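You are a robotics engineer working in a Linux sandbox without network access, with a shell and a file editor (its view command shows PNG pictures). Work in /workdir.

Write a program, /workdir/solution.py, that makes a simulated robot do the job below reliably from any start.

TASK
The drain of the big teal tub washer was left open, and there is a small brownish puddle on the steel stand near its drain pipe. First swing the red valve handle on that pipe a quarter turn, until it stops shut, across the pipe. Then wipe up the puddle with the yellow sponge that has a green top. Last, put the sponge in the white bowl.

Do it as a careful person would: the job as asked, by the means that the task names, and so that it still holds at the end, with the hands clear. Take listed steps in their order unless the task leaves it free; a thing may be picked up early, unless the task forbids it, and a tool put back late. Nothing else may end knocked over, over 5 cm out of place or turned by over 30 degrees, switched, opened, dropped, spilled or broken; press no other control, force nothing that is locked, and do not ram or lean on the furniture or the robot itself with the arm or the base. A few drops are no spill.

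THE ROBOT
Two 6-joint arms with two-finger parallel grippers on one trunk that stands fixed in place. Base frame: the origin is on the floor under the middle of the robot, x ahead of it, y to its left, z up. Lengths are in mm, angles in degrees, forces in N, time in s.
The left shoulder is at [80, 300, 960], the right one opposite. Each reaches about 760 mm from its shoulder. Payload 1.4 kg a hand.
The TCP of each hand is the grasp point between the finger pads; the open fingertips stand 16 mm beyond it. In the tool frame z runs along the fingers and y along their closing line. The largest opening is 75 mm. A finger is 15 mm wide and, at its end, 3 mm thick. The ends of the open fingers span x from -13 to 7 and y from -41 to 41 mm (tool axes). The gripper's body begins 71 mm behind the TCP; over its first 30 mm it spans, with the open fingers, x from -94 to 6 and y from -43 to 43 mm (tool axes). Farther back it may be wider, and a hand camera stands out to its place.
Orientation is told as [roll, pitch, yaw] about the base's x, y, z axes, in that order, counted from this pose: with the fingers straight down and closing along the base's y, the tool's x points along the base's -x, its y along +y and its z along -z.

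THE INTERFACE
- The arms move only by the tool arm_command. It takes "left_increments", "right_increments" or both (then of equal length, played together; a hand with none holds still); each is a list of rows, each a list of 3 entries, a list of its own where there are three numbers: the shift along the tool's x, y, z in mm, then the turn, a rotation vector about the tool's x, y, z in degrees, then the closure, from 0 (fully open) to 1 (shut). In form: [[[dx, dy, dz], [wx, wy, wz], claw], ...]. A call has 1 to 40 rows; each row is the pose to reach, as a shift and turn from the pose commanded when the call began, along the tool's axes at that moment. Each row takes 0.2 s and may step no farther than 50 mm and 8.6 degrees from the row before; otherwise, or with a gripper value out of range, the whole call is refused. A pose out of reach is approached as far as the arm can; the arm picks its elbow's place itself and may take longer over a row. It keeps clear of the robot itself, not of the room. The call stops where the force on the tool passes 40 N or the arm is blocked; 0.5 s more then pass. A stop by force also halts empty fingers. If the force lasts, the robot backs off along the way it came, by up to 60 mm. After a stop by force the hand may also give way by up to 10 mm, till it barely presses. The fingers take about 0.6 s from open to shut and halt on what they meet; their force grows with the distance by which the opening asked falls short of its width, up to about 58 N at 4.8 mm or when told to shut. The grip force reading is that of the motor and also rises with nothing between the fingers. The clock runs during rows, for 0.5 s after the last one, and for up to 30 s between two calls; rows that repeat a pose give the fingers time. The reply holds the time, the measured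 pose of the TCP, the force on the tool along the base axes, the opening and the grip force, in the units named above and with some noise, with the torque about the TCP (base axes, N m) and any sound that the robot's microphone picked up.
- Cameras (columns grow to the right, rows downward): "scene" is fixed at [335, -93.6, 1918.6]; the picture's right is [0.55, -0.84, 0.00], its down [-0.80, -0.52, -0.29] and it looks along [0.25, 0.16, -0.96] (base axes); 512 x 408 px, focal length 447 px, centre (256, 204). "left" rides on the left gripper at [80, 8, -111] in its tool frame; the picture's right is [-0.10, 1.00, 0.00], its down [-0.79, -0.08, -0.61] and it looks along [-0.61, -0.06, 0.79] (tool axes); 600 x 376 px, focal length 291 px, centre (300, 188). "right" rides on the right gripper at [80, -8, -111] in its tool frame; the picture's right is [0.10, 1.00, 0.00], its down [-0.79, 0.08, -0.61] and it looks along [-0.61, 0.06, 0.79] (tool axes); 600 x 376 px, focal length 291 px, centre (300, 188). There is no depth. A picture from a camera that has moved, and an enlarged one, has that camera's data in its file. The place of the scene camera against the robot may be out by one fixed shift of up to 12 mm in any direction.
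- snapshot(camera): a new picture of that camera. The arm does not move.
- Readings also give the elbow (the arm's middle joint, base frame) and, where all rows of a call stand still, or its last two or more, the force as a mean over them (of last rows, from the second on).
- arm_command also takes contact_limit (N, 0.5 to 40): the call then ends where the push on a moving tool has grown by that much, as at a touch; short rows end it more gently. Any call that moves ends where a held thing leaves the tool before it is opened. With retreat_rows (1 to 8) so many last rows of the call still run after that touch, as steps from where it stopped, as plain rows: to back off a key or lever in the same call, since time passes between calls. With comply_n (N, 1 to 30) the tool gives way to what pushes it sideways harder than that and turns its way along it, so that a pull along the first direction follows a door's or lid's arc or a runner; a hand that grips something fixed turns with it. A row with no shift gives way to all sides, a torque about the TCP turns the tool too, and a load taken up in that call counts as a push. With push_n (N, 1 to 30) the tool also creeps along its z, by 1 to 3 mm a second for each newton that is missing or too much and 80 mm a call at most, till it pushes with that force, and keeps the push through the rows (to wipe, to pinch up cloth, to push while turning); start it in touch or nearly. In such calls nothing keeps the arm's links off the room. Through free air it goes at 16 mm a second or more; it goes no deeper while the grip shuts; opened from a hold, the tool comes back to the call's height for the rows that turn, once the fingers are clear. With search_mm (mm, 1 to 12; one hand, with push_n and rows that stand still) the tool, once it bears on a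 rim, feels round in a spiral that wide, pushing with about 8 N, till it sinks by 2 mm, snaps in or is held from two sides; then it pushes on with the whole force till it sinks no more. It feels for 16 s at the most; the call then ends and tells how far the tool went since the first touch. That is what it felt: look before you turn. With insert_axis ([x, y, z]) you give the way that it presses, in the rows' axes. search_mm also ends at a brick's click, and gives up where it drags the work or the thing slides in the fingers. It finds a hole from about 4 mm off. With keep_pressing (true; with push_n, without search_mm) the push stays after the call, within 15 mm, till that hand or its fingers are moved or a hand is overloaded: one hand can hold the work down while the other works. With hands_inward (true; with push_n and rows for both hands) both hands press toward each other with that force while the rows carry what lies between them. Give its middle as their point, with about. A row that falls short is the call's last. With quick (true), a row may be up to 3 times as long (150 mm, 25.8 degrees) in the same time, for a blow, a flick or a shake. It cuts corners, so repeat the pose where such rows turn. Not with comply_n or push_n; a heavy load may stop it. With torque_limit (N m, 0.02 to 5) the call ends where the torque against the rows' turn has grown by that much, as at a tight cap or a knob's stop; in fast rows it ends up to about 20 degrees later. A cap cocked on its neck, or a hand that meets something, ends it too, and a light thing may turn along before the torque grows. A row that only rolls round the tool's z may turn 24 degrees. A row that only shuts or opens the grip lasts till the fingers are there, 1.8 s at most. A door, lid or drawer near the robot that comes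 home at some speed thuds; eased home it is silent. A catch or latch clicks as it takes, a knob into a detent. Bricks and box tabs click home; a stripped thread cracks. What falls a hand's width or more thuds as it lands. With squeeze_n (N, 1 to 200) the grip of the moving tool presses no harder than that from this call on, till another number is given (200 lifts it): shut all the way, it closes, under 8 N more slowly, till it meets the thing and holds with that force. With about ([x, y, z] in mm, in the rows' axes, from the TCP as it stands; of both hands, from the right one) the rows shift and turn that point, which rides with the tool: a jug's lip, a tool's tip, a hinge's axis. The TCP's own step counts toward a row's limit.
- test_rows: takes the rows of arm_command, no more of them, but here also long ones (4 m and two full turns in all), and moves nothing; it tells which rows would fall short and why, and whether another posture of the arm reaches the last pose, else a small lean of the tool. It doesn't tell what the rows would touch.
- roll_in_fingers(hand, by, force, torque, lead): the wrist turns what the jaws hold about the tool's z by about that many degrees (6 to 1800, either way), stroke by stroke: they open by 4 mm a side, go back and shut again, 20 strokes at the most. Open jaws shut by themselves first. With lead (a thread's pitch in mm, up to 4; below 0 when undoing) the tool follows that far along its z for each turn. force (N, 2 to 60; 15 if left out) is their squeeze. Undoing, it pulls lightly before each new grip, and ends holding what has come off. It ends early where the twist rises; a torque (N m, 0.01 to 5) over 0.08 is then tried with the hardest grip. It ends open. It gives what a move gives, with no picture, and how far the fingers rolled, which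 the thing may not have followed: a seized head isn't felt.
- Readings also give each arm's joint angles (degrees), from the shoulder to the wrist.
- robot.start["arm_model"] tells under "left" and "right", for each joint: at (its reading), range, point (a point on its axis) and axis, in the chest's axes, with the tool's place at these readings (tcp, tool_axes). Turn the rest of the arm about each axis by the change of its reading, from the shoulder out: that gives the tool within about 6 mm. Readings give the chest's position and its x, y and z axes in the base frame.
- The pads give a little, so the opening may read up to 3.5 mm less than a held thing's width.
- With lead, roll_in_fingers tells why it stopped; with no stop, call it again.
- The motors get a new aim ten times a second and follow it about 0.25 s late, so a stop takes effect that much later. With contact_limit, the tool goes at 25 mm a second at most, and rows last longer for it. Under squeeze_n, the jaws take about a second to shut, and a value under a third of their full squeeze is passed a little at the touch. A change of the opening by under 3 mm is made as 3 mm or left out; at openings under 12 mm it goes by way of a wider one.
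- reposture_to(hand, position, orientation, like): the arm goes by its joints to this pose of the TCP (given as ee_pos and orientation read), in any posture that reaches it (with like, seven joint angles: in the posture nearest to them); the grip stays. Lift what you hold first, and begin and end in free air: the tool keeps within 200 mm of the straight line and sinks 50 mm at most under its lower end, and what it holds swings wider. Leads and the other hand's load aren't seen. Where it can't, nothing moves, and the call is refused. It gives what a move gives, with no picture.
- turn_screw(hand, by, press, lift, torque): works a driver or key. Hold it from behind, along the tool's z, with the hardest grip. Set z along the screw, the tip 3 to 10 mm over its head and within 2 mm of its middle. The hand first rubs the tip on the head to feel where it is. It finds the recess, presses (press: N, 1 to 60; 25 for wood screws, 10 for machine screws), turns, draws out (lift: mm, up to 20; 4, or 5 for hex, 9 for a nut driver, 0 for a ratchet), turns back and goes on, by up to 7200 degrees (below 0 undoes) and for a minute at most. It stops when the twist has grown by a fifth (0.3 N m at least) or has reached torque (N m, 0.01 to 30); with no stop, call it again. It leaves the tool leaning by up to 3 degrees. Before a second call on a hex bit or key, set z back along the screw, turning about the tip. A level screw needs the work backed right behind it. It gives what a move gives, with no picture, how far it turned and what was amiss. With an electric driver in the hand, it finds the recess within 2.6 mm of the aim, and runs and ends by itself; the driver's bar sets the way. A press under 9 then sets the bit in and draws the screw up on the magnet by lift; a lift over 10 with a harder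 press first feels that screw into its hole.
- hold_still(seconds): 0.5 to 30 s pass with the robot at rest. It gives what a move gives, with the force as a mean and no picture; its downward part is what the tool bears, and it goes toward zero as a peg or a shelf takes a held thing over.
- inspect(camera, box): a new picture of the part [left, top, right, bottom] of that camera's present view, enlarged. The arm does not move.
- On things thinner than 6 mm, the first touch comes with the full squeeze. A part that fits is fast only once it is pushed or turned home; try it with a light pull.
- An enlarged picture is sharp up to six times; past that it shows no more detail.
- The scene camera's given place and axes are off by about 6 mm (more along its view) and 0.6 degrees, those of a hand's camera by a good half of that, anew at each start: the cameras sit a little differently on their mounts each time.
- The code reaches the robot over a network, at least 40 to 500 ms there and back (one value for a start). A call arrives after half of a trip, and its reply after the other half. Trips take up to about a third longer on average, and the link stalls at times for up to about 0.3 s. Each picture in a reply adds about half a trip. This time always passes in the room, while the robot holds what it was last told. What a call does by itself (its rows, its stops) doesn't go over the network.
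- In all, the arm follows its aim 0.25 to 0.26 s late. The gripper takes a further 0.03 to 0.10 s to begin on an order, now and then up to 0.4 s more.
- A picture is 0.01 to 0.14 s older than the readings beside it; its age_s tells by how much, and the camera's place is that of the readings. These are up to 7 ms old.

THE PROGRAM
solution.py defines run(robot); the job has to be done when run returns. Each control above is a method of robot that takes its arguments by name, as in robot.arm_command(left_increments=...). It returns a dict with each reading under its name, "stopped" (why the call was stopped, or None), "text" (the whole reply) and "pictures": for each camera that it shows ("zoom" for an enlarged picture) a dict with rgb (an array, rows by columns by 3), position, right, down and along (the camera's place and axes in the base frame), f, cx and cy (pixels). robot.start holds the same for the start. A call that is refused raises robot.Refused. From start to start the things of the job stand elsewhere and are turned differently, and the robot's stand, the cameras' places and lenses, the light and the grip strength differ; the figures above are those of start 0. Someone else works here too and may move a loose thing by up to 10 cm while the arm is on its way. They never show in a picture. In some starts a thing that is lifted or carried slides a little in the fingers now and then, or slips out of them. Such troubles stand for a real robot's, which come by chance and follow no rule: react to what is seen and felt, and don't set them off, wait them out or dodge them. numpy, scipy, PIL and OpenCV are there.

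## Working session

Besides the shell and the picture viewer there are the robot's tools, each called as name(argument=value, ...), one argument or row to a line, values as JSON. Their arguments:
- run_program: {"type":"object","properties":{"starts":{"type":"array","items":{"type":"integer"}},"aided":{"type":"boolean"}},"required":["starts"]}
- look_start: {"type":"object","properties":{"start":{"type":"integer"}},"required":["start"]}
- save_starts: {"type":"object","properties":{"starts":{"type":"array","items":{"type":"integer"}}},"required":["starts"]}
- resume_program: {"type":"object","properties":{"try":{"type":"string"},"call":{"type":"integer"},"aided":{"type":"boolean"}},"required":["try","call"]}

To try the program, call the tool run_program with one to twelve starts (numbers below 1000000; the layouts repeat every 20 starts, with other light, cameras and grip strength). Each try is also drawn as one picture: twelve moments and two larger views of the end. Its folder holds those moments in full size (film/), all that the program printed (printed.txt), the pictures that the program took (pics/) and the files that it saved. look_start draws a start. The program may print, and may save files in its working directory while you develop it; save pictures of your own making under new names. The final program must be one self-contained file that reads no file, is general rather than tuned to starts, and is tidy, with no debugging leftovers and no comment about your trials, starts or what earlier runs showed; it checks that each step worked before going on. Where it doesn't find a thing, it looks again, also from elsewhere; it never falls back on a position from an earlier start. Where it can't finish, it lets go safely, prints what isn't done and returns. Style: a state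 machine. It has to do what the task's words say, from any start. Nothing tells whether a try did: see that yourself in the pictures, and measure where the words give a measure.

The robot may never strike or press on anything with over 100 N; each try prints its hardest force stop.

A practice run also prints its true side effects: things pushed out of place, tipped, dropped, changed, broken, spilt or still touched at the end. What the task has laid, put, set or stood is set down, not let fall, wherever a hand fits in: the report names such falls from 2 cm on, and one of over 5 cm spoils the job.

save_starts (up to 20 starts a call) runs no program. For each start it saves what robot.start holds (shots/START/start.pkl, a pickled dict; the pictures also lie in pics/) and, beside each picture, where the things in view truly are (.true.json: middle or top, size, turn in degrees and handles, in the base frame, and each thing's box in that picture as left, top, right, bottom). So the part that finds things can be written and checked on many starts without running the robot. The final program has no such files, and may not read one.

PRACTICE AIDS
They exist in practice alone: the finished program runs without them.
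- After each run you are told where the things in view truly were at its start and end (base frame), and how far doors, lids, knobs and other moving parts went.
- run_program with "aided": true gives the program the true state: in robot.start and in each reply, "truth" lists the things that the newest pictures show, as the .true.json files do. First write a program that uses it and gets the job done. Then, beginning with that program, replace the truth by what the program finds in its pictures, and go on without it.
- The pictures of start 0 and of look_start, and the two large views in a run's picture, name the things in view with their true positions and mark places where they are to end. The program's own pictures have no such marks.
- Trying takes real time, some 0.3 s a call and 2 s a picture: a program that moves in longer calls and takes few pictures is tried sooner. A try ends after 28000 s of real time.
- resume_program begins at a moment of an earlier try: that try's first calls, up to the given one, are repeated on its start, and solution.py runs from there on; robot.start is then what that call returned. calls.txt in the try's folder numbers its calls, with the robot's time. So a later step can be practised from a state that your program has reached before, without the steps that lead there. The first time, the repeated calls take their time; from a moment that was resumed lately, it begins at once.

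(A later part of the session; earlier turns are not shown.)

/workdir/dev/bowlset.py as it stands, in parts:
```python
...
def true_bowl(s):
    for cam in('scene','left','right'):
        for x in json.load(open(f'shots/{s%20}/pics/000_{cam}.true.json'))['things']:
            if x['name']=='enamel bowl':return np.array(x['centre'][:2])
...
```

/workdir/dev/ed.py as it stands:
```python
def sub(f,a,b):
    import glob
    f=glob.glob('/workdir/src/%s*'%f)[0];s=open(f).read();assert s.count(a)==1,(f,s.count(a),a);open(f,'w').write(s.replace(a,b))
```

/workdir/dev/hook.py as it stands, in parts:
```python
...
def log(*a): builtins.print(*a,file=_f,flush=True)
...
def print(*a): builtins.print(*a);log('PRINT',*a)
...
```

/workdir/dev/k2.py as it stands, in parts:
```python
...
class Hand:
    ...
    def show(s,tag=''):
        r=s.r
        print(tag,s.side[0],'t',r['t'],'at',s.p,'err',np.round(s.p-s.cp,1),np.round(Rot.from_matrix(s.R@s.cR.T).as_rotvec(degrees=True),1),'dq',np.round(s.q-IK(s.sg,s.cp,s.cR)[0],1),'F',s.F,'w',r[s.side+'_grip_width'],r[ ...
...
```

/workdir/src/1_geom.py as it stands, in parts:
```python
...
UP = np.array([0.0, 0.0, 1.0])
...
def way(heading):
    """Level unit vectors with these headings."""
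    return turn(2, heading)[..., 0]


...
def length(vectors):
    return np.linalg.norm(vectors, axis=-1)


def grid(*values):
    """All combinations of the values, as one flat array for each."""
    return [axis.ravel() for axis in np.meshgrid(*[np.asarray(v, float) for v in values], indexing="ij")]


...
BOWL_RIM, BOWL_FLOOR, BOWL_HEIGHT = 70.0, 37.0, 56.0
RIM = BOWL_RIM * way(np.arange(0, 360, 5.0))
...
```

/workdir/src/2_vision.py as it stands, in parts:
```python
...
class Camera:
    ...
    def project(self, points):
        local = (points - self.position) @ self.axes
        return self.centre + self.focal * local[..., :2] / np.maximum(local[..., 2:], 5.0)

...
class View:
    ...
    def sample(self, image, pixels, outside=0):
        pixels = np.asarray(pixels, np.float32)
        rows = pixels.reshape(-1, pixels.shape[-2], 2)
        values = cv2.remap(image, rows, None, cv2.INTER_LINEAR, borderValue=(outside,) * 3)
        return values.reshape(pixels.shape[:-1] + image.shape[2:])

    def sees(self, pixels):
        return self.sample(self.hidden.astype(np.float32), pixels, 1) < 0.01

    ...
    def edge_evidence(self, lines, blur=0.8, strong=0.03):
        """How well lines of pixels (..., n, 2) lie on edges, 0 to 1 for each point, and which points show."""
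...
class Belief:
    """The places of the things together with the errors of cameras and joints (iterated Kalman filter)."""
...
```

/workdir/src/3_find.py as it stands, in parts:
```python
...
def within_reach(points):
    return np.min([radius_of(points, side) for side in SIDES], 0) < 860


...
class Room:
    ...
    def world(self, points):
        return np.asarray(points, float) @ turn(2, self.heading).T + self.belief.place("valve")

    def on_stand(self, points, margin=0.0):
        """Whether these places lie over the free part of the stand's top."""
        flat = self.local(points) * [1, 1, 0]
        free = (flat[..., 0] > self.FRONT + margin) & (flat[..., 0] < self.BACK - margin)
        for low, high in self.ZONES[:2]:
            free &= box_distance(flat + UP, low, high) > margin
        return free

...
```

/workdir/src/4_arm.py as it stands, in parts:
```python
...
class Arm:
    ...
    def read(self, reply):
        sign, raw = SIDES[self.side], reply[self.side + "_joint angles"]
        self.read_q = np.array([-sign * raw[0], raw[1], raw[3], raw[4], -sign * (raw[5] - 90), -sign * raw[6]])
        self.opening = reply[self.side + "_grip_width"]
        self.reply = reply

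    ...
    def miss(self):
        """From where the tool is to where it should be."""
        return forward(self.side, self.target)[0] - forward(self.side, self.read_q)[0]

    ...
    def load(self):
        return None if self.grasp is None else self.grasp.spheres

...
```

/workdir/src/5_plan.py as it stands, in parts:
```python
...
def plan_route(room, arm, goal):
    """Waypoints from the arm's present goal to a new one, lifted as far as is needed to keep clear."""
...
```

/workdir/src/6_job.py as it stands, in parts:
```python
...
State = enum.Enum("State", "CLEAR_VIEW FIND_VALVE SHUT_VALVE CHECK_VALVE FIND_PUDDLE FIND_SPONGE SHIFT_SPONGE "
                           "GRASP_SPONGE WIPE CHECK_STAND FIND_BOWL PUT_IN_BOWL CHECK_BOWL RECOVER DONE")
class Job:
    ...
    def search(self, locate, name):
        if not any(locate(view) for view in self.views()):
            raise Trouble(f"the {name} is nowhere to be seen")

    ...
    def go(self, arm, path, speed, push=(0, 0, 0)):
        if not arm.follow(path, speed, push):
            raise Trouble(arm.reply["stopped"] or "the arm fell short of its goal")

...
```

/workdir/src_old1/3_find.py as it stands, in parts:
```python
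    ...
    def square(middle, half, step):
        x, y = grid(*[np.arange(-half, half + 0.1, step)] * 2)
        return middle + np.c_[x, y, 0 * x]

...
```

```bash
cd /workdir && cat dev/t_b11.py; echo ------; cat dev/bowlset.py; echo -----; cat dev/hook.py; echo -----; cat dev/e13.py; echo ----; cat dev/e14.py; echo ----; cat dev/b.sh; cat dev/ed.py; cat dev/sum.py; ls runs | tail -20; ls -la /tmp/bs.pkl
```

```text
exec(open('dev/t_b8.py').read().split("if __name__")[0])
def scores(B,v,centres,reach,R=71.5,s0=.015,edge=.4,span=5,power=1,inner=1,ch=0):
    cam=B.camera(v);scale=cam.focal/length(centres.mean(0)-cam.position);step=max(1.2,reach*scale)
    grey=cv2.GaussianBlur(np.log((v.rgb[...,0] if ch==0 else v.rgb.mean(2))+10),(0,0),.4*step)
    px=cam.project(centres[:,None]+R*ARC).astype(np.float32);t=np.roll(px,-1,1)-np.roll(px,1,1);n=t[...,::-1]*[1,-1]/(length(t)[...,None]+1e-9)*step
    raw=[v.sample(grey,px+k*n).reshape(len(px),-1,span) for k in(-1,0,1)]
    a,b,c=[r.mean(2) for r in raw]
    rough=np.minimum(raw[0].std(2),raw[2].std(2))
    shown=v.sees(px).reshape(len(px),-1,span).all(2)
    s=np.maximum((a+c)/2-b,0)+edge*abs(a-c)/2
    e=s/(s+s0+inner*rough)
    m=(e*shown).sum(1)/np.maximum(shown.sum(1),1)
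    sd=np.sqrt((((e-m[:,None])**2)*shown).sum(1)/np.maximum(shown.sum(1),1))
    return (m-power*sd)*np.minimum(1,shown.mean(1)/.25),shown.mean(1)
def spot(B,v,a,fine=2.5,**k):
    for half,step,reach in((30,3.,5),(10,.8,fine)):
        x,y=grid(*[np.arange(-half,half+.1,step)]*2);c=np.c_[a[0]+x,a[1]+y,0*x+B.top+56]
        s,sh=scores(B,v,c,reach,**k);a=c[s.argmax()]
    return a,s.max(),sh[s.argmax()]
V=[(load(run,n),run,n,st,a,d) for run,n,st,a,d in D]
for k in(dict(),dict(ch=1),dict(fine=2),dict(edge=.2),dict(R=71),dict(R=72),dict(power=0.5)):
    R=[]
    for (v,B,room),run,n,st,a,d in V:
        c,s,sh=spot(B,v,a,**k);R.append((v.source=='scene',st=='PUT_IN_BOWL',d<35,s,sh,length(c-a),run,n))
    print(k)
    for sc in(True,False):
        for hov in(False,True):
            out=''
            for pos in(True,False):
                r=sorted([x[3:] for x in R if x[:3]==(sc,hov,pos)],reverse=not pos)
                if r:out+=' %s med %.2f: '%('pos' if pos else '| neg',np.median([x[0] for x in r]))+' '.join('%.2f(%.1f,%.0f)'%x[:3] for x in r[:5 if pos else 3])
            print('  scene' if sc else '  hand ','hover' if hov else '     ',out)
------
import glob,pickle,re,sys,json
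exec(open('dev/replay.py').read().split('def views')[0])
def true_bowl(s):
    for cam in('scene','left','right'):
        for x in json.load(open(f'shots/{s%20}/pics/000_{cam}.true.json'))['things']:
            if x['name']=='enamel bowl':return np.array(x['centre'][:2])
def dataset(pats=('013','017','018','020')):
    for run in sorted(sum([glob.glob('runs/%s*'%a) for a in pats],[])):
        s=int(run.split('start')[1]);tb=true_bowl(s);st=''
        for l in open(run+'/log.txt'):
            if l.startswith('=='):st=l.split()[1]
            m=re.match(r'   bowl (\d+) (None|\[[^\]]*\]) asked \[([^\]]*)\]',l)
            if m:
                a=np.array(m.group(3).split(),float)
                try:v,B,room=load(run,int(m.group(1)))
                except Exception:continue
                if len(B.x)!=len(Belief().x):continue
                yield run,int(m.group(1)),st,v,B,room,a,length(a[:2]-tb)
-----

# ================================================================ development hook
import builtins,pickle,json,time,re,traceback
np.set_printoptions(suppress=True,linewidth=220,precision=1)
_f=open('log.txt','w');_J=[None];_n=[0]
def log(*a): builtins.print(*a,file=_f,flush=True)
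def thing(r,n):
    t=[x for x in r.get('truth',[]) if x['name']==n];return t[0] if t else None
def dump(B,view,tag,room=None,extra=()):
    o=cv2.resize(np.uint8(np.clip(view.rgb[:,:,::-1],0,255)),None,fx=2,fy=2,interpolation=cv2.INTER_CUBIC);cam=B.camera(view)
    def poly(P,c,closed=True): cv2.polylines(o,[np.int32((cam.project(np.array(P,float))+.5)*2*8)],closed,c,1,cv2.LINE_AA,3)
    for col in B.shapes:
        P=B.corners(col)
        if cam.depth(P).min()>20:
            if col=='brown':poly(P,(255,255,0))
            else:
                for h in np.split(P,2):poly(h,(255,255,0))
    if room is not None and room.bowl_stands and cam.depth(B.place('bowl',56))>90: poly(B.place('bowl',56)+RIM,(255,0,255))
    for P in extra: poly(P,(0,0,255))
    cs,_=cv2.findContours(cv2.resize(view.hidden,None,fx=2,fy=2),cv2.RETR_LIST,cv2.CHAIN_APPROX_SIMPLE);cv2.drawContours(o,cs,-1,(0,160,255),1)
    cv2.imwrite('d%02d_%s.jpg'%(view.n,tag),o)
_pending=[]
def flush():
    while _pending:
        v=_pending.pop(0);J=_J[0];dump(J.belief,v,v.tag,J.room)
        w=View.__new__(View);d=dict(v.__dict__);d['rgb']=np.uint8(np.clip(v.rgb*v.gain,0,255));d['camera']=dict(v.camera.__dict__)
        pickle.dump((d,J.belief.x.copy(),J.room and J.room.heading),open('v%02d.pkl'%v.n,'wb'))
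def _wrap(owner,name,after=None,before=None):
    f=owner[name] if isinstance(owner,dict) else getattr(owner,name)
    def g(*a,**k):
        if before:before(*a,**k)
        t=time.process_time();r=f(*a,**k);g.dt=time.process_time()-t
        if after:after(r,*a,**k)
        return r
    if isinstance(owner,dict):owner[name]=g
    else:setattr(owner,name,g)
    return g
_state=['']
def _view(v,*a,**k):
    _n[0]+=1;v.n=_n[0];v.tag=_state[0]+'_'+v.source;_pending.append(v);log('   pic',v.n,v.tag)
_wrap(Arm,'picture',_view);_wrap(Job,'scene',_view)
_wrap(Job,'__init__',lambda r,self,robot:_J.__setitem__(0,self))
for _s in State:
    if hasattr(Job,_s.name.lower()):
        _wrap(Job,_s.name.lower(),lambda r,self:flush(),lambda self,_s=_s:(_state.__setitem__(0,_s.name.lower()),log('==',_s.name,'t',max(a.reply['t'] for a in self.arms.values()))))
def _obs(r,B,view,*c,**k):
    log('   obs',view.n,c[0],r,getattr(B,'last',None) and np.array(B.last),B[{'red':'valve','brown':'puddle'}.get(c[0],'sponge')],'top %.1f'%B.top);B.last=None
_wrap(Belief,'observe',_obs)
_data=[]
def _sent(r,a,aims,**k):
    _data.append((a.side,_state[0],r,a.aim.copy(),a.read_q.copy(),a.target.copy(),a.lead.copy(),np.zeros(6),np.array(a.push),a.opening,a.grasp is not None))
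    if a.reply['stopped'] or not r or re.search('sound|hear|thud|click',a.reply['text']):log('   !!',a.side,a.reply['stopped'],[l for l in a.reply['text'].split('\n') if re.search('reach|sound|hear|thud|click',l)])
    p,R=a.pose;J=_J[0];sp=thing(a.reply,'sponge');v=thing(a.reply,'washer drain valve');s=''
    if sp and 'valve' not in _state[0] and 'corners' in sp:
        c=np.array(sp['corners']);e=[c[1]-c[0],c[2]-c[1]];s='sp %s %.0f top %s'%(np.array(sp['centre']),wrap(bearing(max(e,key=length)),180),sp['top_z'])
    if v and 'valve' in _state[0]:s='v %.1f'%v['now']+(' pos %.0f'%bearing(J.room.local(p+R@FORK)) if J.room else '')
    log('  ',a.side[0],'t%.0f'%a.reply['t'],p,'h%.0f t%.0f'%(bearing(R[:,2]),np.degrees(np.arccos(-R[2,2]))),'miss',p-forward(a.side,a.goal)[0],'F',np.round(a.reply[a.side+'_wrist_force']),'w%.1f/%.0f'%(a.opening,a.reply[a.side+'_finger_force']),s)
_wrap(Arm,'send',_sent,lambda *a,**k:flush() if _state[0] not in('find_valve','find_sponge','check_valve') else None)
for _p in [k for k in list(globals()) if k.startswith('plan_') and k not in('plan_route','plan_look','plan_aside')]:
    _wrap(globals(),_p,lambda r,*a,_p=_p,**k:log('  ',_p,'%.1fs'%globals()[_p].dt,None if r is None else (r[1].lying.T@r[1].foot,r[0]) if _p=='plan_grasp' else ''))
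_sb=spot_bowl
def spot_bowl(B,v,a):
    spot_bowl.last=None;r=_sb(B,v,a);log('   bowl',v.n,r,'asked',a,spot_bowl.last);return r
_wrap(globals(),'spot_spills',lambda r,B,room,v,n:log('   spills',v.n,[(room.local(p.mean(0))[:2],round(area_of(p))) for p in r]))
_wrap(globals(),'shows_load',lambda r,B,v,l:log('   load',v.n,r))
_wrap(Job,'check_valve',lambda r,self:log('   handle %.1f'%self.room.handle_angle))
def print(*a): builtins.print(*a);log('PRINT',*a)
_run=run
def run(robot):
    try:_run(robot)
    finally:flush();pickle.dump(_data,open('moves.pkl','wb'))
-----
# faults: sponge moved before hover, drop on the way to the puddle, bowl moved before hover
_done=set();_rng=np.random.default_rng(int(time.time()))
def once(k):
    if k in _done:return False
    _done.add(k);log('FAULT',k);return True
def drop(self):
    a=self.arm;rows=lambda c:{a.side+'_increments':[[[0,0,0],[0,0,0],c]]*4}
    self.robot.arm_command(**rows(0));a.read(self.robot.arm_command(**rows(1)))
def shove(self,name,d):
    for _ in range(50):
        v=d*way(_rng.uniform(0,360))
        if self.room.on_stand(self.belief.place(name)+v,50) and radius_of(self.belief.place(name)+v,self.arm.side)<(660 if name=='sponge' else 750):break
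    self.belief[name][:2]+=v[:2];log('  shove',v)
_wrap(Job,'grasp_sponge',None,lambda self:once('sponge early') and shove(self,'sponge',60))
_wrap(Job,'wipe',None,lambda self:once('drop') and drop(self))
_wrap(Job,'put_in_bowl',None,lambda self:once('bowl early') and shove(self,'bowl',70))
----
# faults: sponge moved after hover, drop on the way to the bowl, bowl moved after hover
exec_=None
_done=set();_rng=np.random.default_rng(int(time.time()))
def once(k):
    if k in _done:return False
    _done.add(k);log('FAULT',k);return True
def drop(self):
    a=self.arm;rows=lambda c:{a.side+'_increments':[[[0,0,0],[0,0,0],c]]*4}
    self.robot.arm_command(**rows(0));a.read(self.robot.arm_command(**rows(1)))
def shove(self,name,d):
    for _ in range(50):
        v=d*way(_rng.uniform(0,360))
        if self.room.on_stand(self.belief.place(name)+v,50) and radius_of(self.belief.place(name)+v,self.arm.side)<(660 if name=='sponge' else 750):break
    self.belief[name][:2]+=v[:2];log('  shove',v)
_sip=Job.sponge_in_place
def sip(self,arm):
    if _state[0]=='grasp_sponge' and self.visits[State.GRASP_SPONGE]==1:
        if once('sponge late'):shove(self,'sponge',25)
        return True
    return _sip(self,arm)
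Job.sponge_in_place=sip
def put(self):
    if once('drop'):drop(self)
    elif once('bowl late'):shove(self,'bowl',40)
_wrap(Job,'put_in_bowl',None,put)
_bip=Job.bowl_in_place
Job.bowl_in_place=lambda self,v:once('skip') or _bip(self,v)
----
#!/bin/bash
cd /workdir; cat src/[1-6]*.py dev/hook.py ${1:+dev/$1.py} > solution.py; python -c "import ast;ast.parse(open('solution.py').read())"
def sub(f,a,b):
    import glob
    f=glob.glob('/workdir/src/%s*'%f)[0];s=open(f).read();assert s.count(a)==1,(f,s.count(a),a);open(f,'w').write(s.replace(a,b))
import sys,re,glob
for run in sorted(sum([glob.glob('runs/%s*'%a) for a in sys.argv[1:]],[]),key=lambda r:(r.split('_')[0],int(r.split('start')[1]))):
    try:L=open(run+'/log.txt').read().split('\n')
    except Exception:continue
    st=[l.split()[1] for l in L if l.startswith('==')];ab={'CLEAR_VIEW':'','FIND_VALVE':'fv','SHUT_VALVE':'SV','CHECK_VALVE':'','FIND_PUDDLE':'','FIND_SPONGE':'fs','SHIFT_SPONGE':'SH','GRASP_SPONGE':'G','WIPE':'W','CHECK_STAND':'','FIND_BOWL':'','PUT_IN_BOWL':'P','CHECK_BOWL':'cb','RECOVER':'REC'}
    w=[];s=''
    for l in L:
        if l.startswith('=='):s=l.split()[1]
        m=re.search(r' w([\d.]+)/',l)
        if m and s in('GRASP_SPONGE','WIPE','CHECK_STAND','FIND_BOWL','PUT_IN_BOWL','RECOVER') and float(m.group(1))<70 and (not w or abs(w[-1]-float(m.group(1)))>3):w.append(float(m.group(1)))
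    print(run[5:],' '.join(filter(None,[ab.get(x,x) for x in st])),'| h',[l.split()[1] for l in L if l.startswith('   handle')],'| w',w,'|',[l[6:70] for l in L if l.startswith('PRINT') and 'All done' not in l],[l[6:110] for l in L if l.startswith('   !!')][:3])
017_start2
017_start24
017_start3
017_start8
018_start0
018_start1
018_start12
018_start17
018_start23
018_start4
018_start5
018_start6
018_start7
018_start9
019_start23
020_start0
020_start16
020_start2
020_start6
020_start8
-rw-r--r-- 1 agent agent 19256 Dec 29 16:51 /tmp/bs.pkl
```

```bash
cd /workdir && grep -n -A70 'FAULT drop' runs/020_start8/log.txt | cut -c1-200; cat dev/t_b8.py | head -30
```

```text
127:FAULT drop
128-== WIPE t 128.7
129-   plan_wipe 0.0s 
130-   l t132 [590.6  -1.6 908. ] h-27 t49 miss [ 0.1 -2.3  7. ] F [-4.  3. -0.] w0.0/46 sp [571. 138. 878.] -78 top 894.0
131-   pic 30 wipe_left
132-PRINT WIPE: the sponge has slipped out
133-== RECOVER t 133.2
134-   l t135 [590.6  -1.6 908. ] h-27 t49 miss [ 0.1 -2.3  7. ] F [-0.  0.  2.] w20.0/0 sp [571. 138. 878.] -78 top 894.0
135-   l t136 [577.4   6.8 964.2] h-27 t49 miss [ 0.3 -0.7 10.1] F [-0.  1. -1.] w20.0/0 sp [571. 138. 878.] -78 top 894.0
136-   l t138 [577.    5.3 967.6] h-27 t49 miss [-0.1 -2.2 13.4] F [-0.  1. -2.] w75.1/0 sp [571. 138. 878.] -78 top 894.0
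137-   l t143 [ 308.9  415.8 1032.1] h24 t46 miss [-1.5 -1.   6.2] F [2. 1. 2.] w75.1/0 sp [571. 138. 878.] -78 top 894.0
138-== FIND_SPONGE t 142.7
139-   pic 31 find_sponge_scene
140-   pic 32 find_sponge_scene
141-   bowl 32 [642.6 387.8 917.9] asked [641.6 387.8 917.9] (0.37, array([198.8, 195.1, 189.1], dtype=float32), np.float32(207.85077), np.float64(1.0))
142-   pic 33 find_sponge_scene
143-   pic 34 find_sponge_scene
144-   obs 34 green True [0.3 0.1] [573.7 135.9 101.7] top 862.0
145-   l t147 [ 489.3  200.  1065.3] h-38 t31 miss [-1.3 -0.2  6.4] F [-6. -0. -4.] w75.1/0 sp [571. 138. 878.] -78 top 894.0
146-   pic 35 find_sponge_left
147-   obs 35 red True [0.1 0.4] [ 663.  -130.7  -89.9] top 861.9
148-   obs 35 green True [0.2 0.2] [574.  135.9 101.6] top 862.1
149-   l t150 [ 518.2  135.8 1002.7] h-4 t26 miss [-0.9 -2.6  7.7] F [-7.  3. -3.] w75.1/0 sp [571. 138. 878.] -78 top 894.0
150-   pic 36 find_sponge_left
151-   obs 36 red False None [ 663.2 -130.7  -90. ] top 862.1
152-   obs 36 green True [0.3 1.9] [574.3 135.8 101.7] top 862.1
153-   plan_grasp 0.0s (array([ -0.,   0., -21.]), array([-8.8, 51.3, 58.3, 50.5, 42.3, 61.7]))
154-== GRASP_SPONGE t 151.5
155-   plan_grasp 0.0s (array([ -0.,   0., -21.]), array([-8.8, 51.3, 58.3, 50.5, 42.3, 61.7]))
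156-   l t156 [577.3 134.3 939.7] h-77 t47 miss [ 2.9 -1.5 11.6] F [-1.  0.  1.] w75.1/0 sp [571. 138. 878.] -78 top 894.0
157-   pic 37 grasp_sponge_left
158-   obs 37 green True [0.3 0.2] [573.9 136.1 101.7] top 862.1
159-   plan_grasp 0.0s (array([ -0.,   0., -21.]), array([-8.8, 51.1, 58.5, 50.4, 42.3, 61.7]))
160-   l t158 [573.8 134.7 925.5] h-77 t46 miss [-0.1 -1.3 10.4] F [3. 0. 1.] w75.1/0 sp [571. 138. 878.] -78 top 894.0
161-   l t160 [575.  134.3 890.7] h-77 t47 miss [ 1.1 -1.8  7.6] F [ 5. -1.  3.] w75.1/0 sp [571. 138. 878.] -78 top 894.0
162-PRINT GRASP_SPONGE: a finger has landed on something
163-== RECOVER t 160.1
164-   l t161 [575.  134.3 890.7] h-77 t47 miss [ 1.1 -1.8  7.6] F [-0.  0.  2.] w75.1/0 sp [571. 138. 878.] -78 top 894.0
165-   l t163 [570.6 148.9 946.8] h-77 t46 miss [-0.1 -1.3 10. ] F [ 1. -1. -1.] w75.1/0 sp [571. 138. 878.] -78 top 894.0
166-   l t164 [570.6 148.9 946.8] h-77 t46 miss [-0.1 -1.3 10. ] F [ 1. -0. -1.] w75.1/0 sp [571. 138. 878.] -78 top 894.0
167-   l t170 [ 309.   416.1 1033.5] h24 t46 miss [-1.4 -0.7  7.6] F [2. 0. 2.] w75.1/0 sp [571. 138. 878.] -78 top 894.0
168-== FIND_SPONGE t 169.9
169-   pic 38 find_sponge_scene
170-   pic 39 find_sponge_scene
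171-   bowl 39 [643.  387.2 918.1] asked [642.  387.7 918.1] (0.37, array([199.5, 195.1, 189. ], dtype=float32), np.float32(207.87018), np.float64(1.0))
172-   pic 40 find_sponge_scene
173-   pic 41 find_sponge_scene
174-   obs 41 green True [0.3 0. ] [574.2 135.7 101.6] top 862.1
175-   l t175 [ 490.   200.  1065.5] h-37 t31 miss [-1.2  0.1  6.5] F [-4.  0. -2.] w75.1/0 sp [571. 138. 878.] -78 top 894.0
176-   pic 42 find_sponge_left
177-   obs 42 red True [0.2 0.7] [ 663.4 -130.9  -90. ] top 862.1
178-   obs 42 green True [0.2 0.3] [574.4 135.6 101.6] top 862.2
179-   l t178 [ 518.8  135.5 1002.5] h-3 t26 miss [-0.8 -2.7  7.4] F [-7.  3. -3.] w75.1/0 sp [571. 138. 878.] -78 top 894.0
180-   pic 43 find_sponge_left
181-   obs 43 red False None [ 663.5 -130.9  -90. ] top 862.2
182-   obs 43 green True [0.3 2.5] [574.8 135.4 101.7] top 862.2
183-   plan_grasp 0.0s (array([ -0.,   0., -21.]), array([-8.8, 51.4, 57.9, 50.7, 42.4, 61.7]))
184-== GRASP_SPONGE t 178.8
185-   plan_grasp 0.0s (array([ -0.,   0., -21.]), array([-8.8, 51.4, 57.9, 50.7, 42.4, 61.7]))
186-   l t183 [577.8 133.3 939.6] h-77 t47 miss [ 3.  -2.1 11.4] F [-5. -0. -1.] w75.1/0 sp [571. 138. 878.] -78 top 894.0
187-   pic 44 grasp_sponge_left
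188-   obs 44 green True [0.3 0.4] [574.1 135.7 101.6] top 862.2
189-   plan_grasp 0.0s (array([ -0.,   0., -21.]), array([-8.8, 51.2, 58.3, 50.6, 42.4, 61.8]))
190-   l t186 [574.4 133.8 923.4] h-78 t46 miss [ 0.4 -1.8  8.2] F [12. -1.  2.] w75.1/0 sp [571. 138. 878.] -78 top 894.0
191-   l t187 [576.1 134.5 893.2] h-77 t46 miss [ 2.1 -1.1 10. ] F [ 1. -0.  2.] w75.1/0 sp [571. 138. 878.] -78 top 894.0
192-PRINT GRASP_SPONGE: a finger has landed on something
193-== RECOVER t 187.4
194-   l t189 [575.7 134.6 892.6] h-78 t46 miss [ 1.7 -1.1  9.5] F [0. 0. 2.] w75.1/0 sp [571. 138. 878.] -78 top 894.0
195-   l t190 [571.1 147.6 947.1] h-78 t46 miss [ 0.1 -2.2 10.2] F [-2. -0. -3.] w75.1/0 sp [571. 138. 878.] -78 top 894.0
196-   l t192 [571.5 147.6 948.1] h-77 t47 miss [ 0.5 -2.3 11.2] F [ 5. -1. -0.] w75.1/0 sp [571. 138. 878.] -78 top 894.0
197-   l t197 [ 309.2  416.2 1034. ] h24 t46 miss [-1.2 -0.5  8.1] F [3. 1. 2.] w75.1/0 sp [571. 138. 878.] -78 top 894.0
exec(open('dev/bowlset.py').read())
import os
if not os.path.exists('/tmp/bs.pkl'):
    D=[];seen=set();rng=np.random.default_rng(0)
    for run,n,st,v,B,room,a,d in dataset(('017','018','020')):
        k=(run,st,v.source,d<35,round(a[0]/50))
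        if k in seen or 35<=d<50:continue
        seen.add(k);D.append((run,n,st,a,d))
    pickle.dump(D,open('/tmp/bs.pkl','wb'))
D=pickle.load(open('/tmp/bs.pkl','rb'))
ARC=way(np.arange(0,360,3.0))
def scores(B,v,centres,reach,R=71.5,s0=.03,edge=1.,span=5):
    cam=B.camera(v);scale=cam.focal/length(centres.mean(0)-cam.position);step=max(1.2,reach*scale)
    grey=cv2.GaussianBlur(np.log(v.rgb.mean(2)+10),(0,0),.4*step)
    px=cam.project(centres[:,None]+R*ARC).astype(np.float32);t=np.roll(px,-1,1)-np.roll(px,1,1);n=t[...,::-1]*[1,-1]/(length(t)[...,None]+1e-9)*step
    a,b,c=[v.sample(grey,px+k*n).reshape(len(px),-1,span).mean(2) for k in(-1,0,1)]
    shown=v.sees(px).reshape(len(px),-1,span).all(2)
    s=np.maximum((a+c)/2-b,0)+edge*abs(a-c)/2
    e=s/(s+s0)
    return (e*shown).sum(1)/np.maximum(shown.sum(1),.35*shown.shape[1]),shown.mean(1)
def spot(B,v,a,**k):
    for half,step,reach in((30,2.,3.5),(3,.5,2.5)):
        x,y=grid(*[np.arange(-half,half+.1,step)]*2);c=np.c_[a[0]+x,a[1]+y,0*x+B.top+56]
        s,sh=scores(B,v,c,reach,**k);a=c[s.argmax()]
    return a,s.max(),sh[s.argmax()]
if __name__=='__main__':
  V=[(load(run,n),run,n,st,a,d) for run,n,st,a,d in D]
  for k in(dict(edge=0),dict(edge=.15),dict(edge=.4),dict(edge=.15,s0=.06)):
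    R=[]
    for (v,B,room),run,n,st,a,d in V:
```

```bash
cd /workdir && cp -r src src_old4 && cat dev/replay.py && python - <<'E'
import sys; sys.path.insert(0,'dev')
from ed import sub
sub('3','''def rim_scores(belief, view, middle, half, step):
    """Places on a square grid, and how well a circle like the bowl's rim shows round each."""
    camera = belief.camera(view)
    x, y = grid(*[np.arange(-half, half + 0.1, step)] * 2)
    centres = np.c_[middle[0] + x, middle[1] + y, 0 * x + belief.top + BOWL_HEIGHT]
    blur = max(0.8, 0.45 * max(step, 3) * camera.focal / length(centres.mean(0) - camera.position))
    scores = []
    for part in np.array_split(centres, 1 + len(centres) // 8000):
        evidence, shown = view.edge_evidence(camera.project(part[:, None] + RIM), blur)
        scores.append((evidence * shown).sum(1) / np.maximum(shown.sum(1), 0.5 * len(RIM)))
    return centres, np.concatenate(scores)


def bowl_candidates(belief, room, view, count=3):
    """The places on the stand that look most like the bowl."""
    centres, scores = rim_scores(belief, view, room.world([100, 250, 0]), 520, 4.0)
    scores *= room.on_stand(centres, 25) & within_reach(centres)
    for _ in range(count):
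        best = centres[scores.argmax()]
        yield best
        scores *= length(centres - best) > 60


def spot_bowl(belief, view, around):
    """Middle of the rim of a white bowl close to a place, or None."""
    for half, step in ((30, 3.0), (4, 0.5)):
        centres, scores = rim_scores(belief, view, around, half, step)
        around = centres[scores.argmax()]
    pixels = belief.camera(view).project(around + 0.85 * RIM - 8 * UP)
    shown = view.sees(pixels)
    if shown.mean() < 0.3:
        return None
''','''def square(middle, half, step):
    """A level grid of places round a middle."""
    x, y = grid(*[np.arange(-half, half + 0.1, step)] * 2)
    return middle + np.c_[x, y, 0 * x]


def rim_scores(camera, view, centres, width, least_shown):
    """How clearly and evenly the bowl's rim, a dark line of about this width, shows round each centre."""
    step = max(1.2, width * camera.focal / length(centres.mean(0) - camera.position))
    grey = cv2.GaussianBlur(np.log(view.rgb[..., 0] + 10), (0, 0), 0.4 * step)
    scores = []
    for part in np.array_split(centres, 1 + len(centres) // 4000):
        pixels, arcs = camera.project(part[:, None] + RIM), (len(part), -1, 5)
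        along = np.roll(pixels, -1, 1) - np.roll(pixels, 1, 1)
        across = along[..., ::-1] * [step, -step] / (length(along)[..., None] + 1e-9)
        before, on, behind = [view.sample(grey, pixels + k * across).reshape(arcs) for k in (-1, 0, 1)]
        contrast = np.maximum(((before + behind) / 2 - on).mean(2), 0) + 0.2 * abs((before - behind).mean(2))
        evidence = contrast / (contrast + 0.015 + np.minimum(before.std(2), behind.std(2)))
        shown = view.sees(pixels).reshape(arcs).all(2)
        weights = shown / np.maximum(shown.sum(1, keepdims=True), 1)
        mean = (weights * evidence).sum(1)
        spread = np.sqrt((weights * (evidence - mean[:, None]) ** 2).sum(1))
        scores.append((mean - spread) * np.minimum(1, shown.mean(1) / least_shown))
    return np.concatenate(scores)


def bowl_candidates(belief, room, view, count=3):
    """The places on the stand that look most like the bowl."""
    centres = square(room.world([100, 250, BOWL_HEIGHT]), 520, 4.0)
    centres = centres[room.on_stand(centres, 25) & within_reach(centres)]
    scores = rim_scores(belief.camera(view), view, centres, 5, 0.7)
    for _ in range(count):
        best = centres[scores.argmax()]
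        yield best
        scores[length(centres - best) < 60] = -1


def spot_bowl(belief, view, around, least_shown):
    """Middle of the rim of a white bowl close to a place, or None; about this share of the rim has to show."""
    camera = belief.camera(view)
    for half, step, width in ((30, 3.0, 5), (10, 0.8, 2.5)):
        centres = square(around, half, step)
        scores = rim_scores(camera, view, centres, width, least_shown)
        around = centres[scores.argmax()]
    pixels = camera.project(around + 0.85 * RIM - 8 * UP)
    shown = view.sees(pixels)
    if not shown.any():
        return None
''')
sub('1','BOWL_RIM, BOWL_FLOOR, BOWL_HEIGHT = 70.0, 37.0, 56.0\nRIM = BOWL_RIM * way(np.arange(0, 360, 5.0))','BOWL_RIM, BOWL_FLOOR, BOWL_HEIGHT = 70.0, 37.0, 56.0\nRIM = (BOWL_RIM + 1.5) * way(np.arange(0, 360, 3.0))')
sub('6','spot_bowl(self.belief, close, candidate)','spot_bowl(self.belief, close, candidate, 0.55)')
sub('6','spot_bowl(self.belief, view, rim) for','spot_bowl(self.belief, view, rim, 0.25) for')
E
sed -i 's/^def spot_bowl(B,v,a):/def spot_bowl(B,v,a,l):/; s/r=_sb(B,v,a);/r=_sb(B,v,a,l);/' dev/hook.py; grep -n 'edge_evidence' src/*.py
```

```text
import pickle,sys,json,glob,time,re
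for f in sorted(glob.glob('/workdir/src/[1-5]*.py')):exec(open(f).read())
np.set_printoptions(suppress=True,linewidth=200,precision=1)
def load(run,n):
    d,x,h=pickle.load(open('%s/v%02d.pkl'%(run,n),'rb'));v=View.__new__(View);v.__dict__.update(d)
    v.rgb=d['rgb'].astype(np.float32)/d['gain'];v.camera=Camera(**d['camera']);B=Belief();B.x=x
    room=None if h is None else Room(B,h)
    return v,B,room
def views(run,pat):
    return [int(re.search(r'/d(\d+)_',f).group(1)) for f in sorted(glob.glob('%s/d*%s*.jpg'%(run,pat)))]
src/2_vision.py:92:    def edge_evidence(self, lines, blur=0.8, strong=0.03):
src/2_vision.py:284:            score = sum(other.edge_evidence(pixels + shifts[:, None], 0.5, 0.25)[0].mean(1) for other in views)
src/3_find.py:30:                evidence, shown = view.edge_evidence(camera.project(lines))
```

```bash
cd /workdir && cat > dev/t_b12.py <<'E'
exec(open('dev/bowlset.py').read())
import sys
# overview + hand-search views: rank of the true bowl and the verdict for each candidate
for run in sorted(sum([glob.glob('runs/%s*'%a) for a in sys.argv[1:]],[])):
    s=int(run.split('start')[1]);tb=true_bowl(s);out=[]
    for f in sorted(glob.glob(run+'/v*.pkl')):
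        n=int(f[-6:-4]) if f[-7]=='v' else int(f[-7:-4])
        v,B,room=load(run,n)
        if room is None or v.source!='scene' or v.camera.focal>600 or len(B.x)!=len(Belief().x):continue
        if len(out)>=1 and 'check_bowl' not in v.tag:continue
        t=time.process_time();C=list(bowl_candidates(B,room,v));dt=time.process_time()-t
        sc=rim_scores(B.camera(v),v,np.array(C),5,.7)
        out.append('%s %s %.1fs'%(v.tag[:8],' '.join('%.2f(%.0f)'%(a,length(c[:2]-tb)) for a,c in zip(sc,C)),dt))
    print(run[5:],' | '.join(out),flush=True)
E
timeout 550 python dev/t_b12.py 017 018 020
```

```text
017_start10 find_val 0.46(3) 0.21(472) 0.20(578) 0.4s | check_bo 0.50(7) 0.20(371) 0.18(588) 0.4s
017_start11 find_val 0.39(7) 0.24(301) 0.23(185) 0.4s | check_bo 0.57(1) 0.22(193) 0.22(305) 0.3s
017_start13 find_val 0.68(3) 0.29(314) 0.25(299) 0.4s | check_bo 0.53(6) 0.29(308) 0.26(301) 0.4s
017_start14 find_val 0.62(3) 0.37(219) 0.32(323) 0.4s | check_bo 0.50(12) 0.38(224) 0.35(325) 0.4s
017_start15 find_val 0.47(13) 0.25(249) 0.22(280) 0.4s | check_bo 0.50(2) 0.25(240) 0.20(294) 0.4s
017_start16 find_val 0.47(10) 0.23(576) 0.19(465) 0.4s | check_bo 0.54(4) 0.20(577) 0.16(362) 0.4s
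017_start18 find_val 0.40(5) 0.27(428) 0.21(210) 0.4s | check_bo 0.53(9) 0.29(430) 0.27(528) 0.4s
017_start19 find_val 0.52(7) 0.38(288) 0.23(203) 0.4s | check_bo 0.53(4) 0.35(289) 0.23(201) 0.4s
017_start2 find_val 0.53(6) 0.22(568) 0.22(442) 0.4s | check_bo 0.49(8) 0.21(570) 0.20(390) 0.4s | check_bo 0.49(8) 0.21(570) 0.18(407) 0.4s | check_bo 0.48(8) 0.21(570) 0.19(395) 0.4s
017_start24 find_val 0.76(4) 0.32(322) 0.25(410) 0.4s | check_bo 0.52(7) 0.32(307) 0.21(206) 0.4s
017_start3 find_val 0.70(14) 0.23(371) 0.22(135) 0.4s | check_bo 0.52(5) 0.23(367) 0.22(140) 0.4s
017_start8 find_val 0.50(1) 0.22(151) 0.19(271) 0.4s | check_bo 0.56(9) 0.22(151) 0.18(337) 0.4s
018_start0 find_val 0.50(1) 0.29(300) 0.24(245) 0.4s | check_bo 0.50(6) 0.35(309) 0.23(243) 0.4s
018_start1 find_val 0.39(7) 0.22(295) 0.22(249) 0.4s | check_bo 0.61(8) 0.23(292) 0.22(251) 0.3s
018_start12 find_val 0.62(19) 0.24(339) 0.25(152) 0.5s | check_bo 0.65(19) 0.23(342) 0.22(209) 0.6s
018_start17 find_val 0.48(3) 0.17(295) 0.17(134) 0.4s | check_bo 0.44(11) 0.18(249) 0.16(307) 0.4s
018_start23 find_val 0.43(19) 0.26(331) 0.25(467) 0.4s | check_bo 0.47(25) 0.24(332) 0.21(374) 0.3s
018_start4 find_val 0.48(4) 0.21(285) 0.19(498) 0.4s | check_bo 0.61(16) 0.21(501) 0.20(337) 0.3s
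018_start5 find_val 0.45(8) 0.18(252) 0.17(140) 0.4s | check_bo 0.56(3) 0.17(363) 0.17(382) 0.4s
018_start6 find_val 0.62(3) 0.35(335) 0.30(367) 0.6s | check_bo 0.47(8) 0.35(339) 0.26(367) 0.5s
018_start7 find_val 0.65(5) 0.27(280) 0.22(275) 0.4s | check_bo 0.51(14) 0.28(275) 0.22(271) 0.4s
018_start9 find_val 0.47(313) 0.50(7) 0.23(233) 0.4s | check_bo 0.49(309) 0.46(13) 0.25(266) 0.4s
020_start0 find_val 0.50(1) 0.29(300) 0.24(244) 0.4s | check_bo 0.44(21) 0.31(309) 0.22(264) 0.3s
020_start16 find_val 0.47(9) 0.23(576) 0.19(465) 0.3s | check_bo 0.53(4) 0.19(578) 0.16(356) 0.4s
020_start2 find_val 0.54(6) 0.22(568) 0.22(459) 0.3s | check_bo 0.46(3) 0.22(412) 0.21(560) 0.4s | check_bo 0.46(3) 0.21(570) 0.20(427) 0.3s | check_bo 0.44(12) 0.21(391) 0.19(570) 0.4s
020_start6 find_val 0.61(2) 0.35(319) 0.29(388) 0.5s | check_bo 0.48(9) 0.37(344) 0.28(353) 0.5s
020_start8 find_val 0.49(1) 0.22(150) 0.19(270) 0.4s
```

```bash
cd /workdir && cat > /tmp/t.py <<'E'
exec(open('dev/bowlset.py').read())
ims=[]
for run in ('runs/018_start9','runs/017_start14','runs/017_start19','runs/018_start6'):
    for f in sorted(glob.glob(run+'/v*.pkl')):
        n=int(f[-6:-4]);v,B,room=load(run,n)
        if room is None or v.source!='scene' or v.camera.focal>600:continue
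        o=cv2.resize(np.uint8(np.clip(v.rgb[:,:,::-1],0,255)),None,fx=1.5,fy=1.5,interpolation=cv2.INTER_CUBIC)
        for i,c in enumerate(bowl_candidates(B,room,v)):
            p=B.camera(v).project(c+RIM)*1.5
            for q in p[::6]:cv2.circle(o,tuple(int(a) for a in q),1,[(0,0,255),(0,200,0),(255,0,0)][i],-1)
            r=spot_bowl(B,v,c,.55);print(run,i,r,spot_bowl.last)
        ims.append(o);break
h=min(i.shape[0] for i in ims);w=min(i.shape[1] for i in ims);ims=[i[:h,:w] for i in ims]
cv2.imwrite('/tmp/o.png',np.vstack([np.hstack(ims[:2]),np.hstack(ims[2:])]))
E
python /tmp/t.py
```

```text
runs/018_start9 0 None (0.37, array([101.4, 116.4, 140.2], dtype=float32), np.float32(135.21904), np.float64(0.69))
runs/018_start9 1 [625.6 366.2 918.6] (0.47, array([238.8, 233.9, 228. ], dtype=float32), np.float32(135.21904), np.float64(1.0))
runs/018_start9 2 None (0.14, array([236.3, 239.6, 241.6], dtype=float32), np.float32(135.21904), np.float64(1.0))
runs/017_start14 0 [663.5 267.1 917.4] (0.59, array([192.5, 187.8, 182.6], dtype=float32), np.float32(107.70464), np.float64(1.0))
runs/017_start14 1 None (0.21, array([181.2, 186.6, 191.9], dtype=float32), np.float32(107.70464), np.float64(0.86))
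runs/017_start14 2 None (0.19, array([ 93.8,  97.1, 108.9], dtype=float32), np.float32(107.70464), np.float64(1.0))
runs/017_start19 0 [694.2 218.3 916.8] (0.58, array([187.7, 182.9, 176.5], dtype=float32), np.float32(108.180725), np.float64(1.0))
runs/017_start19 1 None (0.23, array([122.3, 123. , 127.4], dtype=float32), np.float32(108.180725), np.float64(1.0))
runs/017_start19 2 None (0.15, array([ 97.6,  96.2, 102.6], dtype=float32), np.float32(108.180725), np.float64(1.0))
runs/018_start6 0 [167.6 729.5 917.4] (0.64, array([195.9, 196.4, 202.6], dtype=float32), np.float32(106.56173), np.float64(1.0))
runs/018_start6 1 None (0.3, array([ 63.8,  81.6, 103. ], dtype=float32), np.float32(106.56173), np.float64(1.0))
runs/018_start6 2 None (0.36, array([ 51.5,  87.8, 107.3], dtype=float32), np.float32(106.56173), np.float64(0.63))
```

View /tmp/o.png

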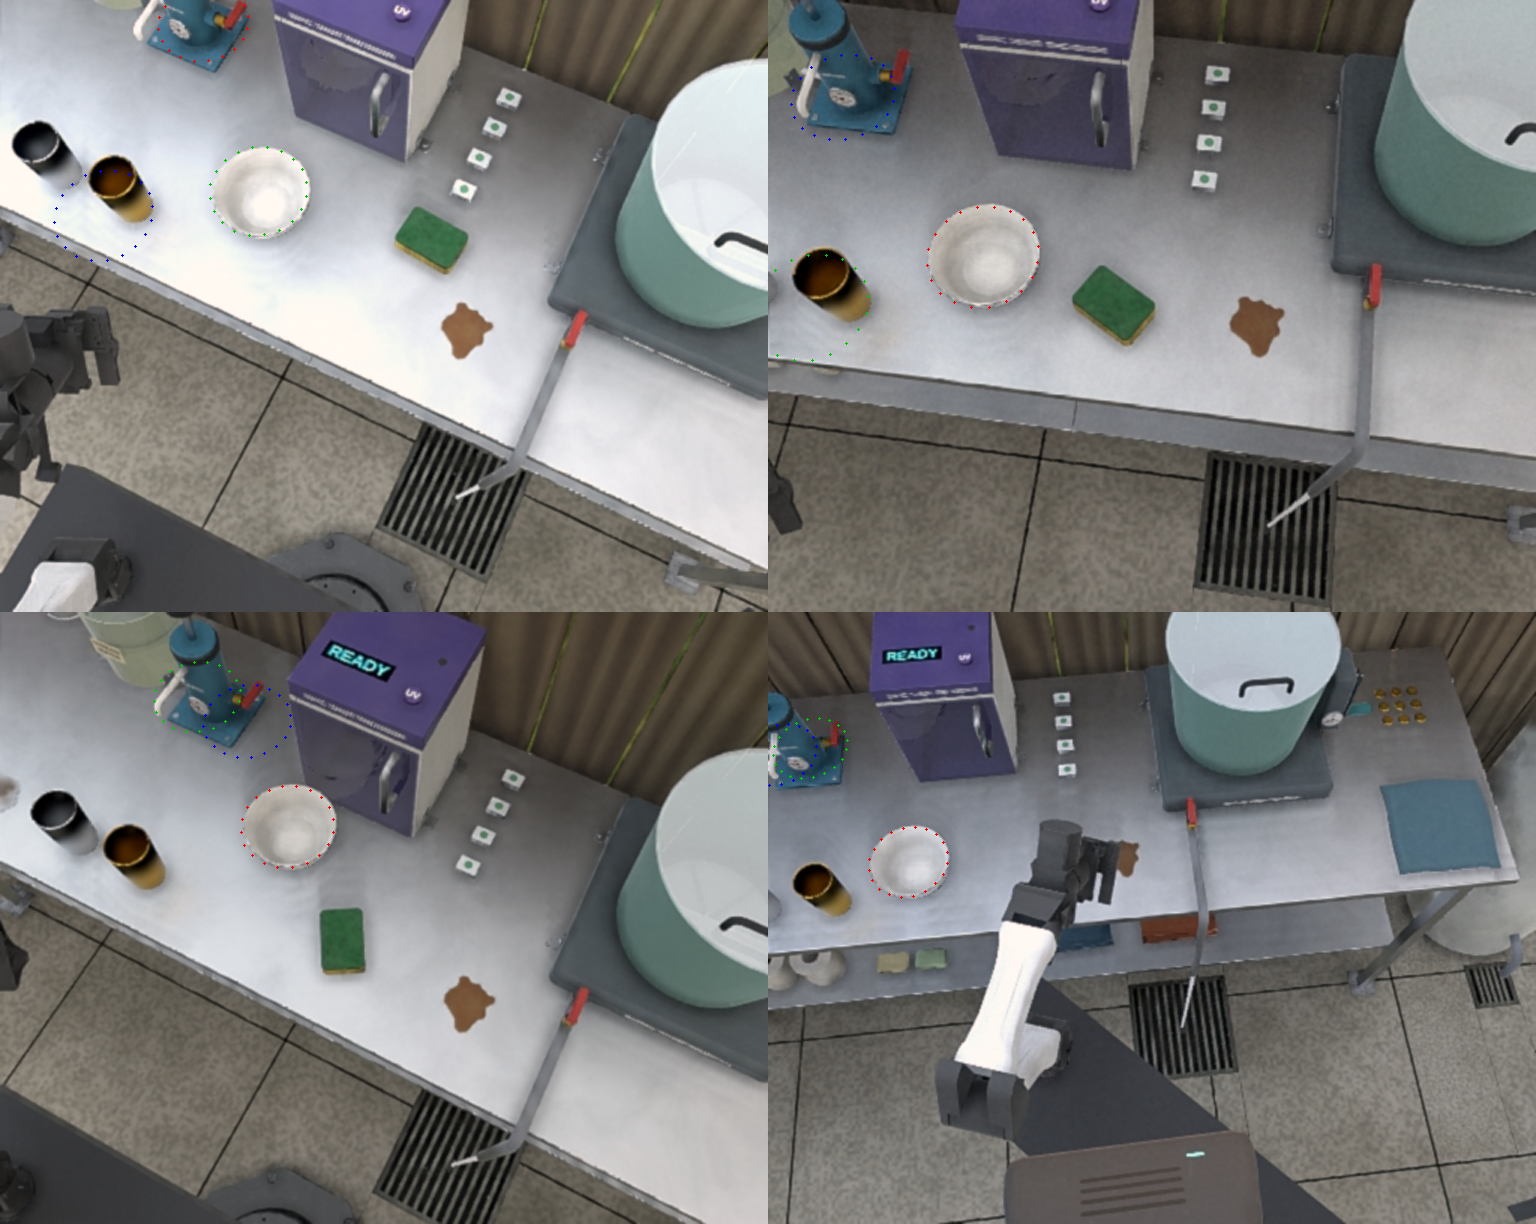

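```bash
cd /workdir && python - <<'E'
import sys; sys.path.insert(0,'dev')
from ed import sub
sub('3','for low, high in self.ZONES[:2]:','for low, high in self.ZONES:')
sub('3','''    PLINTH = ([52, -292, 0], [BACK, 50, 62])
''','')
sub('3','''    ZONES = [PLINTH, ([168, 322, 0], [BACK, 528, 290]), ([128, 345, 90], [170, 378, 225]),
             ([150, 213, 0], [BACK, 247, 15]), ([150, 590, 0], [BACK, 1000, 340]), ([-106, 644, 0], [-34, 846, 100])]''',
'''    ZONES = [([52, -292, 0], [BACK, 50, 62]), ([168, 322, 0], [BACK, 528, 290]), ([128, 345, 90], [170, 378, 225]),
             ([150, 213, 0], [BACK, 247, 15]), ([150, 590, 0], [BACK, 1000, 340]), ([-106, 644, 0], [-34, 846, 100])]''')
sub('6','''        self.go(arm, goal if self.room is None else plan_route(self.room, arm, goal), speed)
''','''        self.go(arm, goal if self.room is None else plan_route(self.room, arm, goal), speed)
        if length(arm.miss) > 7:
            # So large a miss in free air means that the robot's aim has drifted from the one kept here.
            arm.aim_known = False
''')
sub('6','''        if arm.miss[2] < -7:
''','''        if arm.miss[2] < (-8 if self.visits[State.GRASP_SPONGE] < 4 else -14):
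''')
sub('6','''        arm = self.arm
        if arm is not None and arm.grasp is not None:
            q = plan_rest''','''        for arm in self.arms.values():
            arm.aim_known = False
        arm = self.arm
        if arm is not None and arm.grasp is not None:
            q = plan_rest''')
E
grep -n PLINTH src/*.py; cat dev/t_plan.py | head -50; python - <<'E'
import glob,re,numpy as np
M=[]
for run in glob.glob('/workdir/runs/01[78]*'):
    st=''
    for l in open(run+'/log.txt'):
        if l.startswith('=='):st=l.split()[1]
        m=re.search(r'miss \[([^\]]*)\]',l)
        if m:M.append((st,np.linalg.norm(np.array(m.group(1).split(),float))))
for s in sorted({m[0] for m in M}):
    a=np.array([m[1] for m in M if m[0]==s]);print(s,len(a),np.percentile(a,[50,90,99]).round(1),(a>7).mean().round(2))
E
```

```text
import sys
exec(open('dev/lay.py').read().split("if __name__")[0])
def desc(side,q):
    p,R=forward(side,q);return 'r%.0f z%.0f h%.0f t%.0f j6 %.0f'%(radius_of(p,side),p[2]-862,bearing(R[:,2]),np.degrees(np.arccos(-R[2,2])),q[5])
for s in map(int,sys.argv[1:] or range(20)):
    B,room,arm,b=layout(s);side=arm.side;reach=max(radius_of(B.place('puddle'),side)+8,radius_of(B.place('bowl'),side)-30)
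    out='%d'%s
    for k in range(3):
        t=time.time();g=plan_grasp(room,arm,reach,False)
        if g:break
        r=plan_shift(room,arm,reach)
        if r is None:out+=' NOSHIFT';g=plan_grasp(room,arm,reach,True);break
        q,op=r;p,R=forward(side,q[[0,-1]]);T=R[1]@R[0].T;tw=to_rotvec(T)[2];c=B.place('sponge',32);c2=p[1]+T@(c-p[0])
        out+=' | shift %s tw%.0f op%.0f (%s) gap%.0f %.1fs'%((c2-c)[:2],tw,op,desc(side,q[0]),room.gaps(side,q,op,skip=['sponge']).min(),time.time()-t);B['sponge'][:]=[*c2[:2],B['sponge'][2]+tw]
    if not g:print(out,'NO GRASP');continue
    q,arm.grasp=g;arm.load=arm.grasp.spheres;arm.opening=30;room.sponge_lies=False;f=arm.grasp.lying.T@arm.grasp.foot
    out+=' | grasp b%.0f %s'%(f[0],desc(side,q))
    try:
        w=plan_wipe(room,arm,B.place('puddle')+40*way(np.arange(0,360,20)));p,R=forward(side,w);fr=radius_of(p+R@arm.grasp.foot,side)-radius_of(B.place('puddle'),side)
        out+=' | wipe %.0f..%.0f gap%.0f'%(fr.min(),fr.max(),room.gaps(side,w,30,arm.load,['stand']).min())
        t=time.time();q=plan_release(room,arm);p,R=forward(side,q);ft=p+R@arm.grasp.foot-B.place('bowl')
        out+=' | rel %s off%.0f foot%.0f gap%.0f %.1fs'%(desc(side,q),length(ft[:2]),ft[2],room.gaps(side,q,75,skip=['inside']).min(),time.time()-t)
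    except Trouble as e:out+=' !! %s'%e
    print(out)
CHECK_BOWL 27 [4.3 6.6 8.9] 0.07
CHECK_STAND 25 [2.8 4.3 6.1] 0.0
CHECK_VALVE 22 [2.4 5.1 8.1] 0.05
CLEAR_VIEW 88 [3.5 5.  5.7] 0.0
FIND_BOWL 32 [3.  4.8 5.8] 0.0
FIND_PUDDLE 22 [4.5 5.8 6.3] 0.0
FIND_SPONGE 116 [3.4 4.9 6.7] 0.01
FIND_VALVE 68 [2.5 4.6 7.8] 0.03
GRASP_SPONGE 165 [ 3.6  7.3 15.9] 0.12
PUT_IN_BOWL 116 [ 3.4  8.1 13.4] 0.13
RECOVER 8 [ 7.7 14.3 20. ] 0.5
SHIFT_SPONGE 56 [ 3.7  6.9 10.3] 0.11
SHUT_VALVE 396 [ 3.2  6.3 10.3] 0.07
WIPE 150 [3.3 6.9 8.5] 0.1
```

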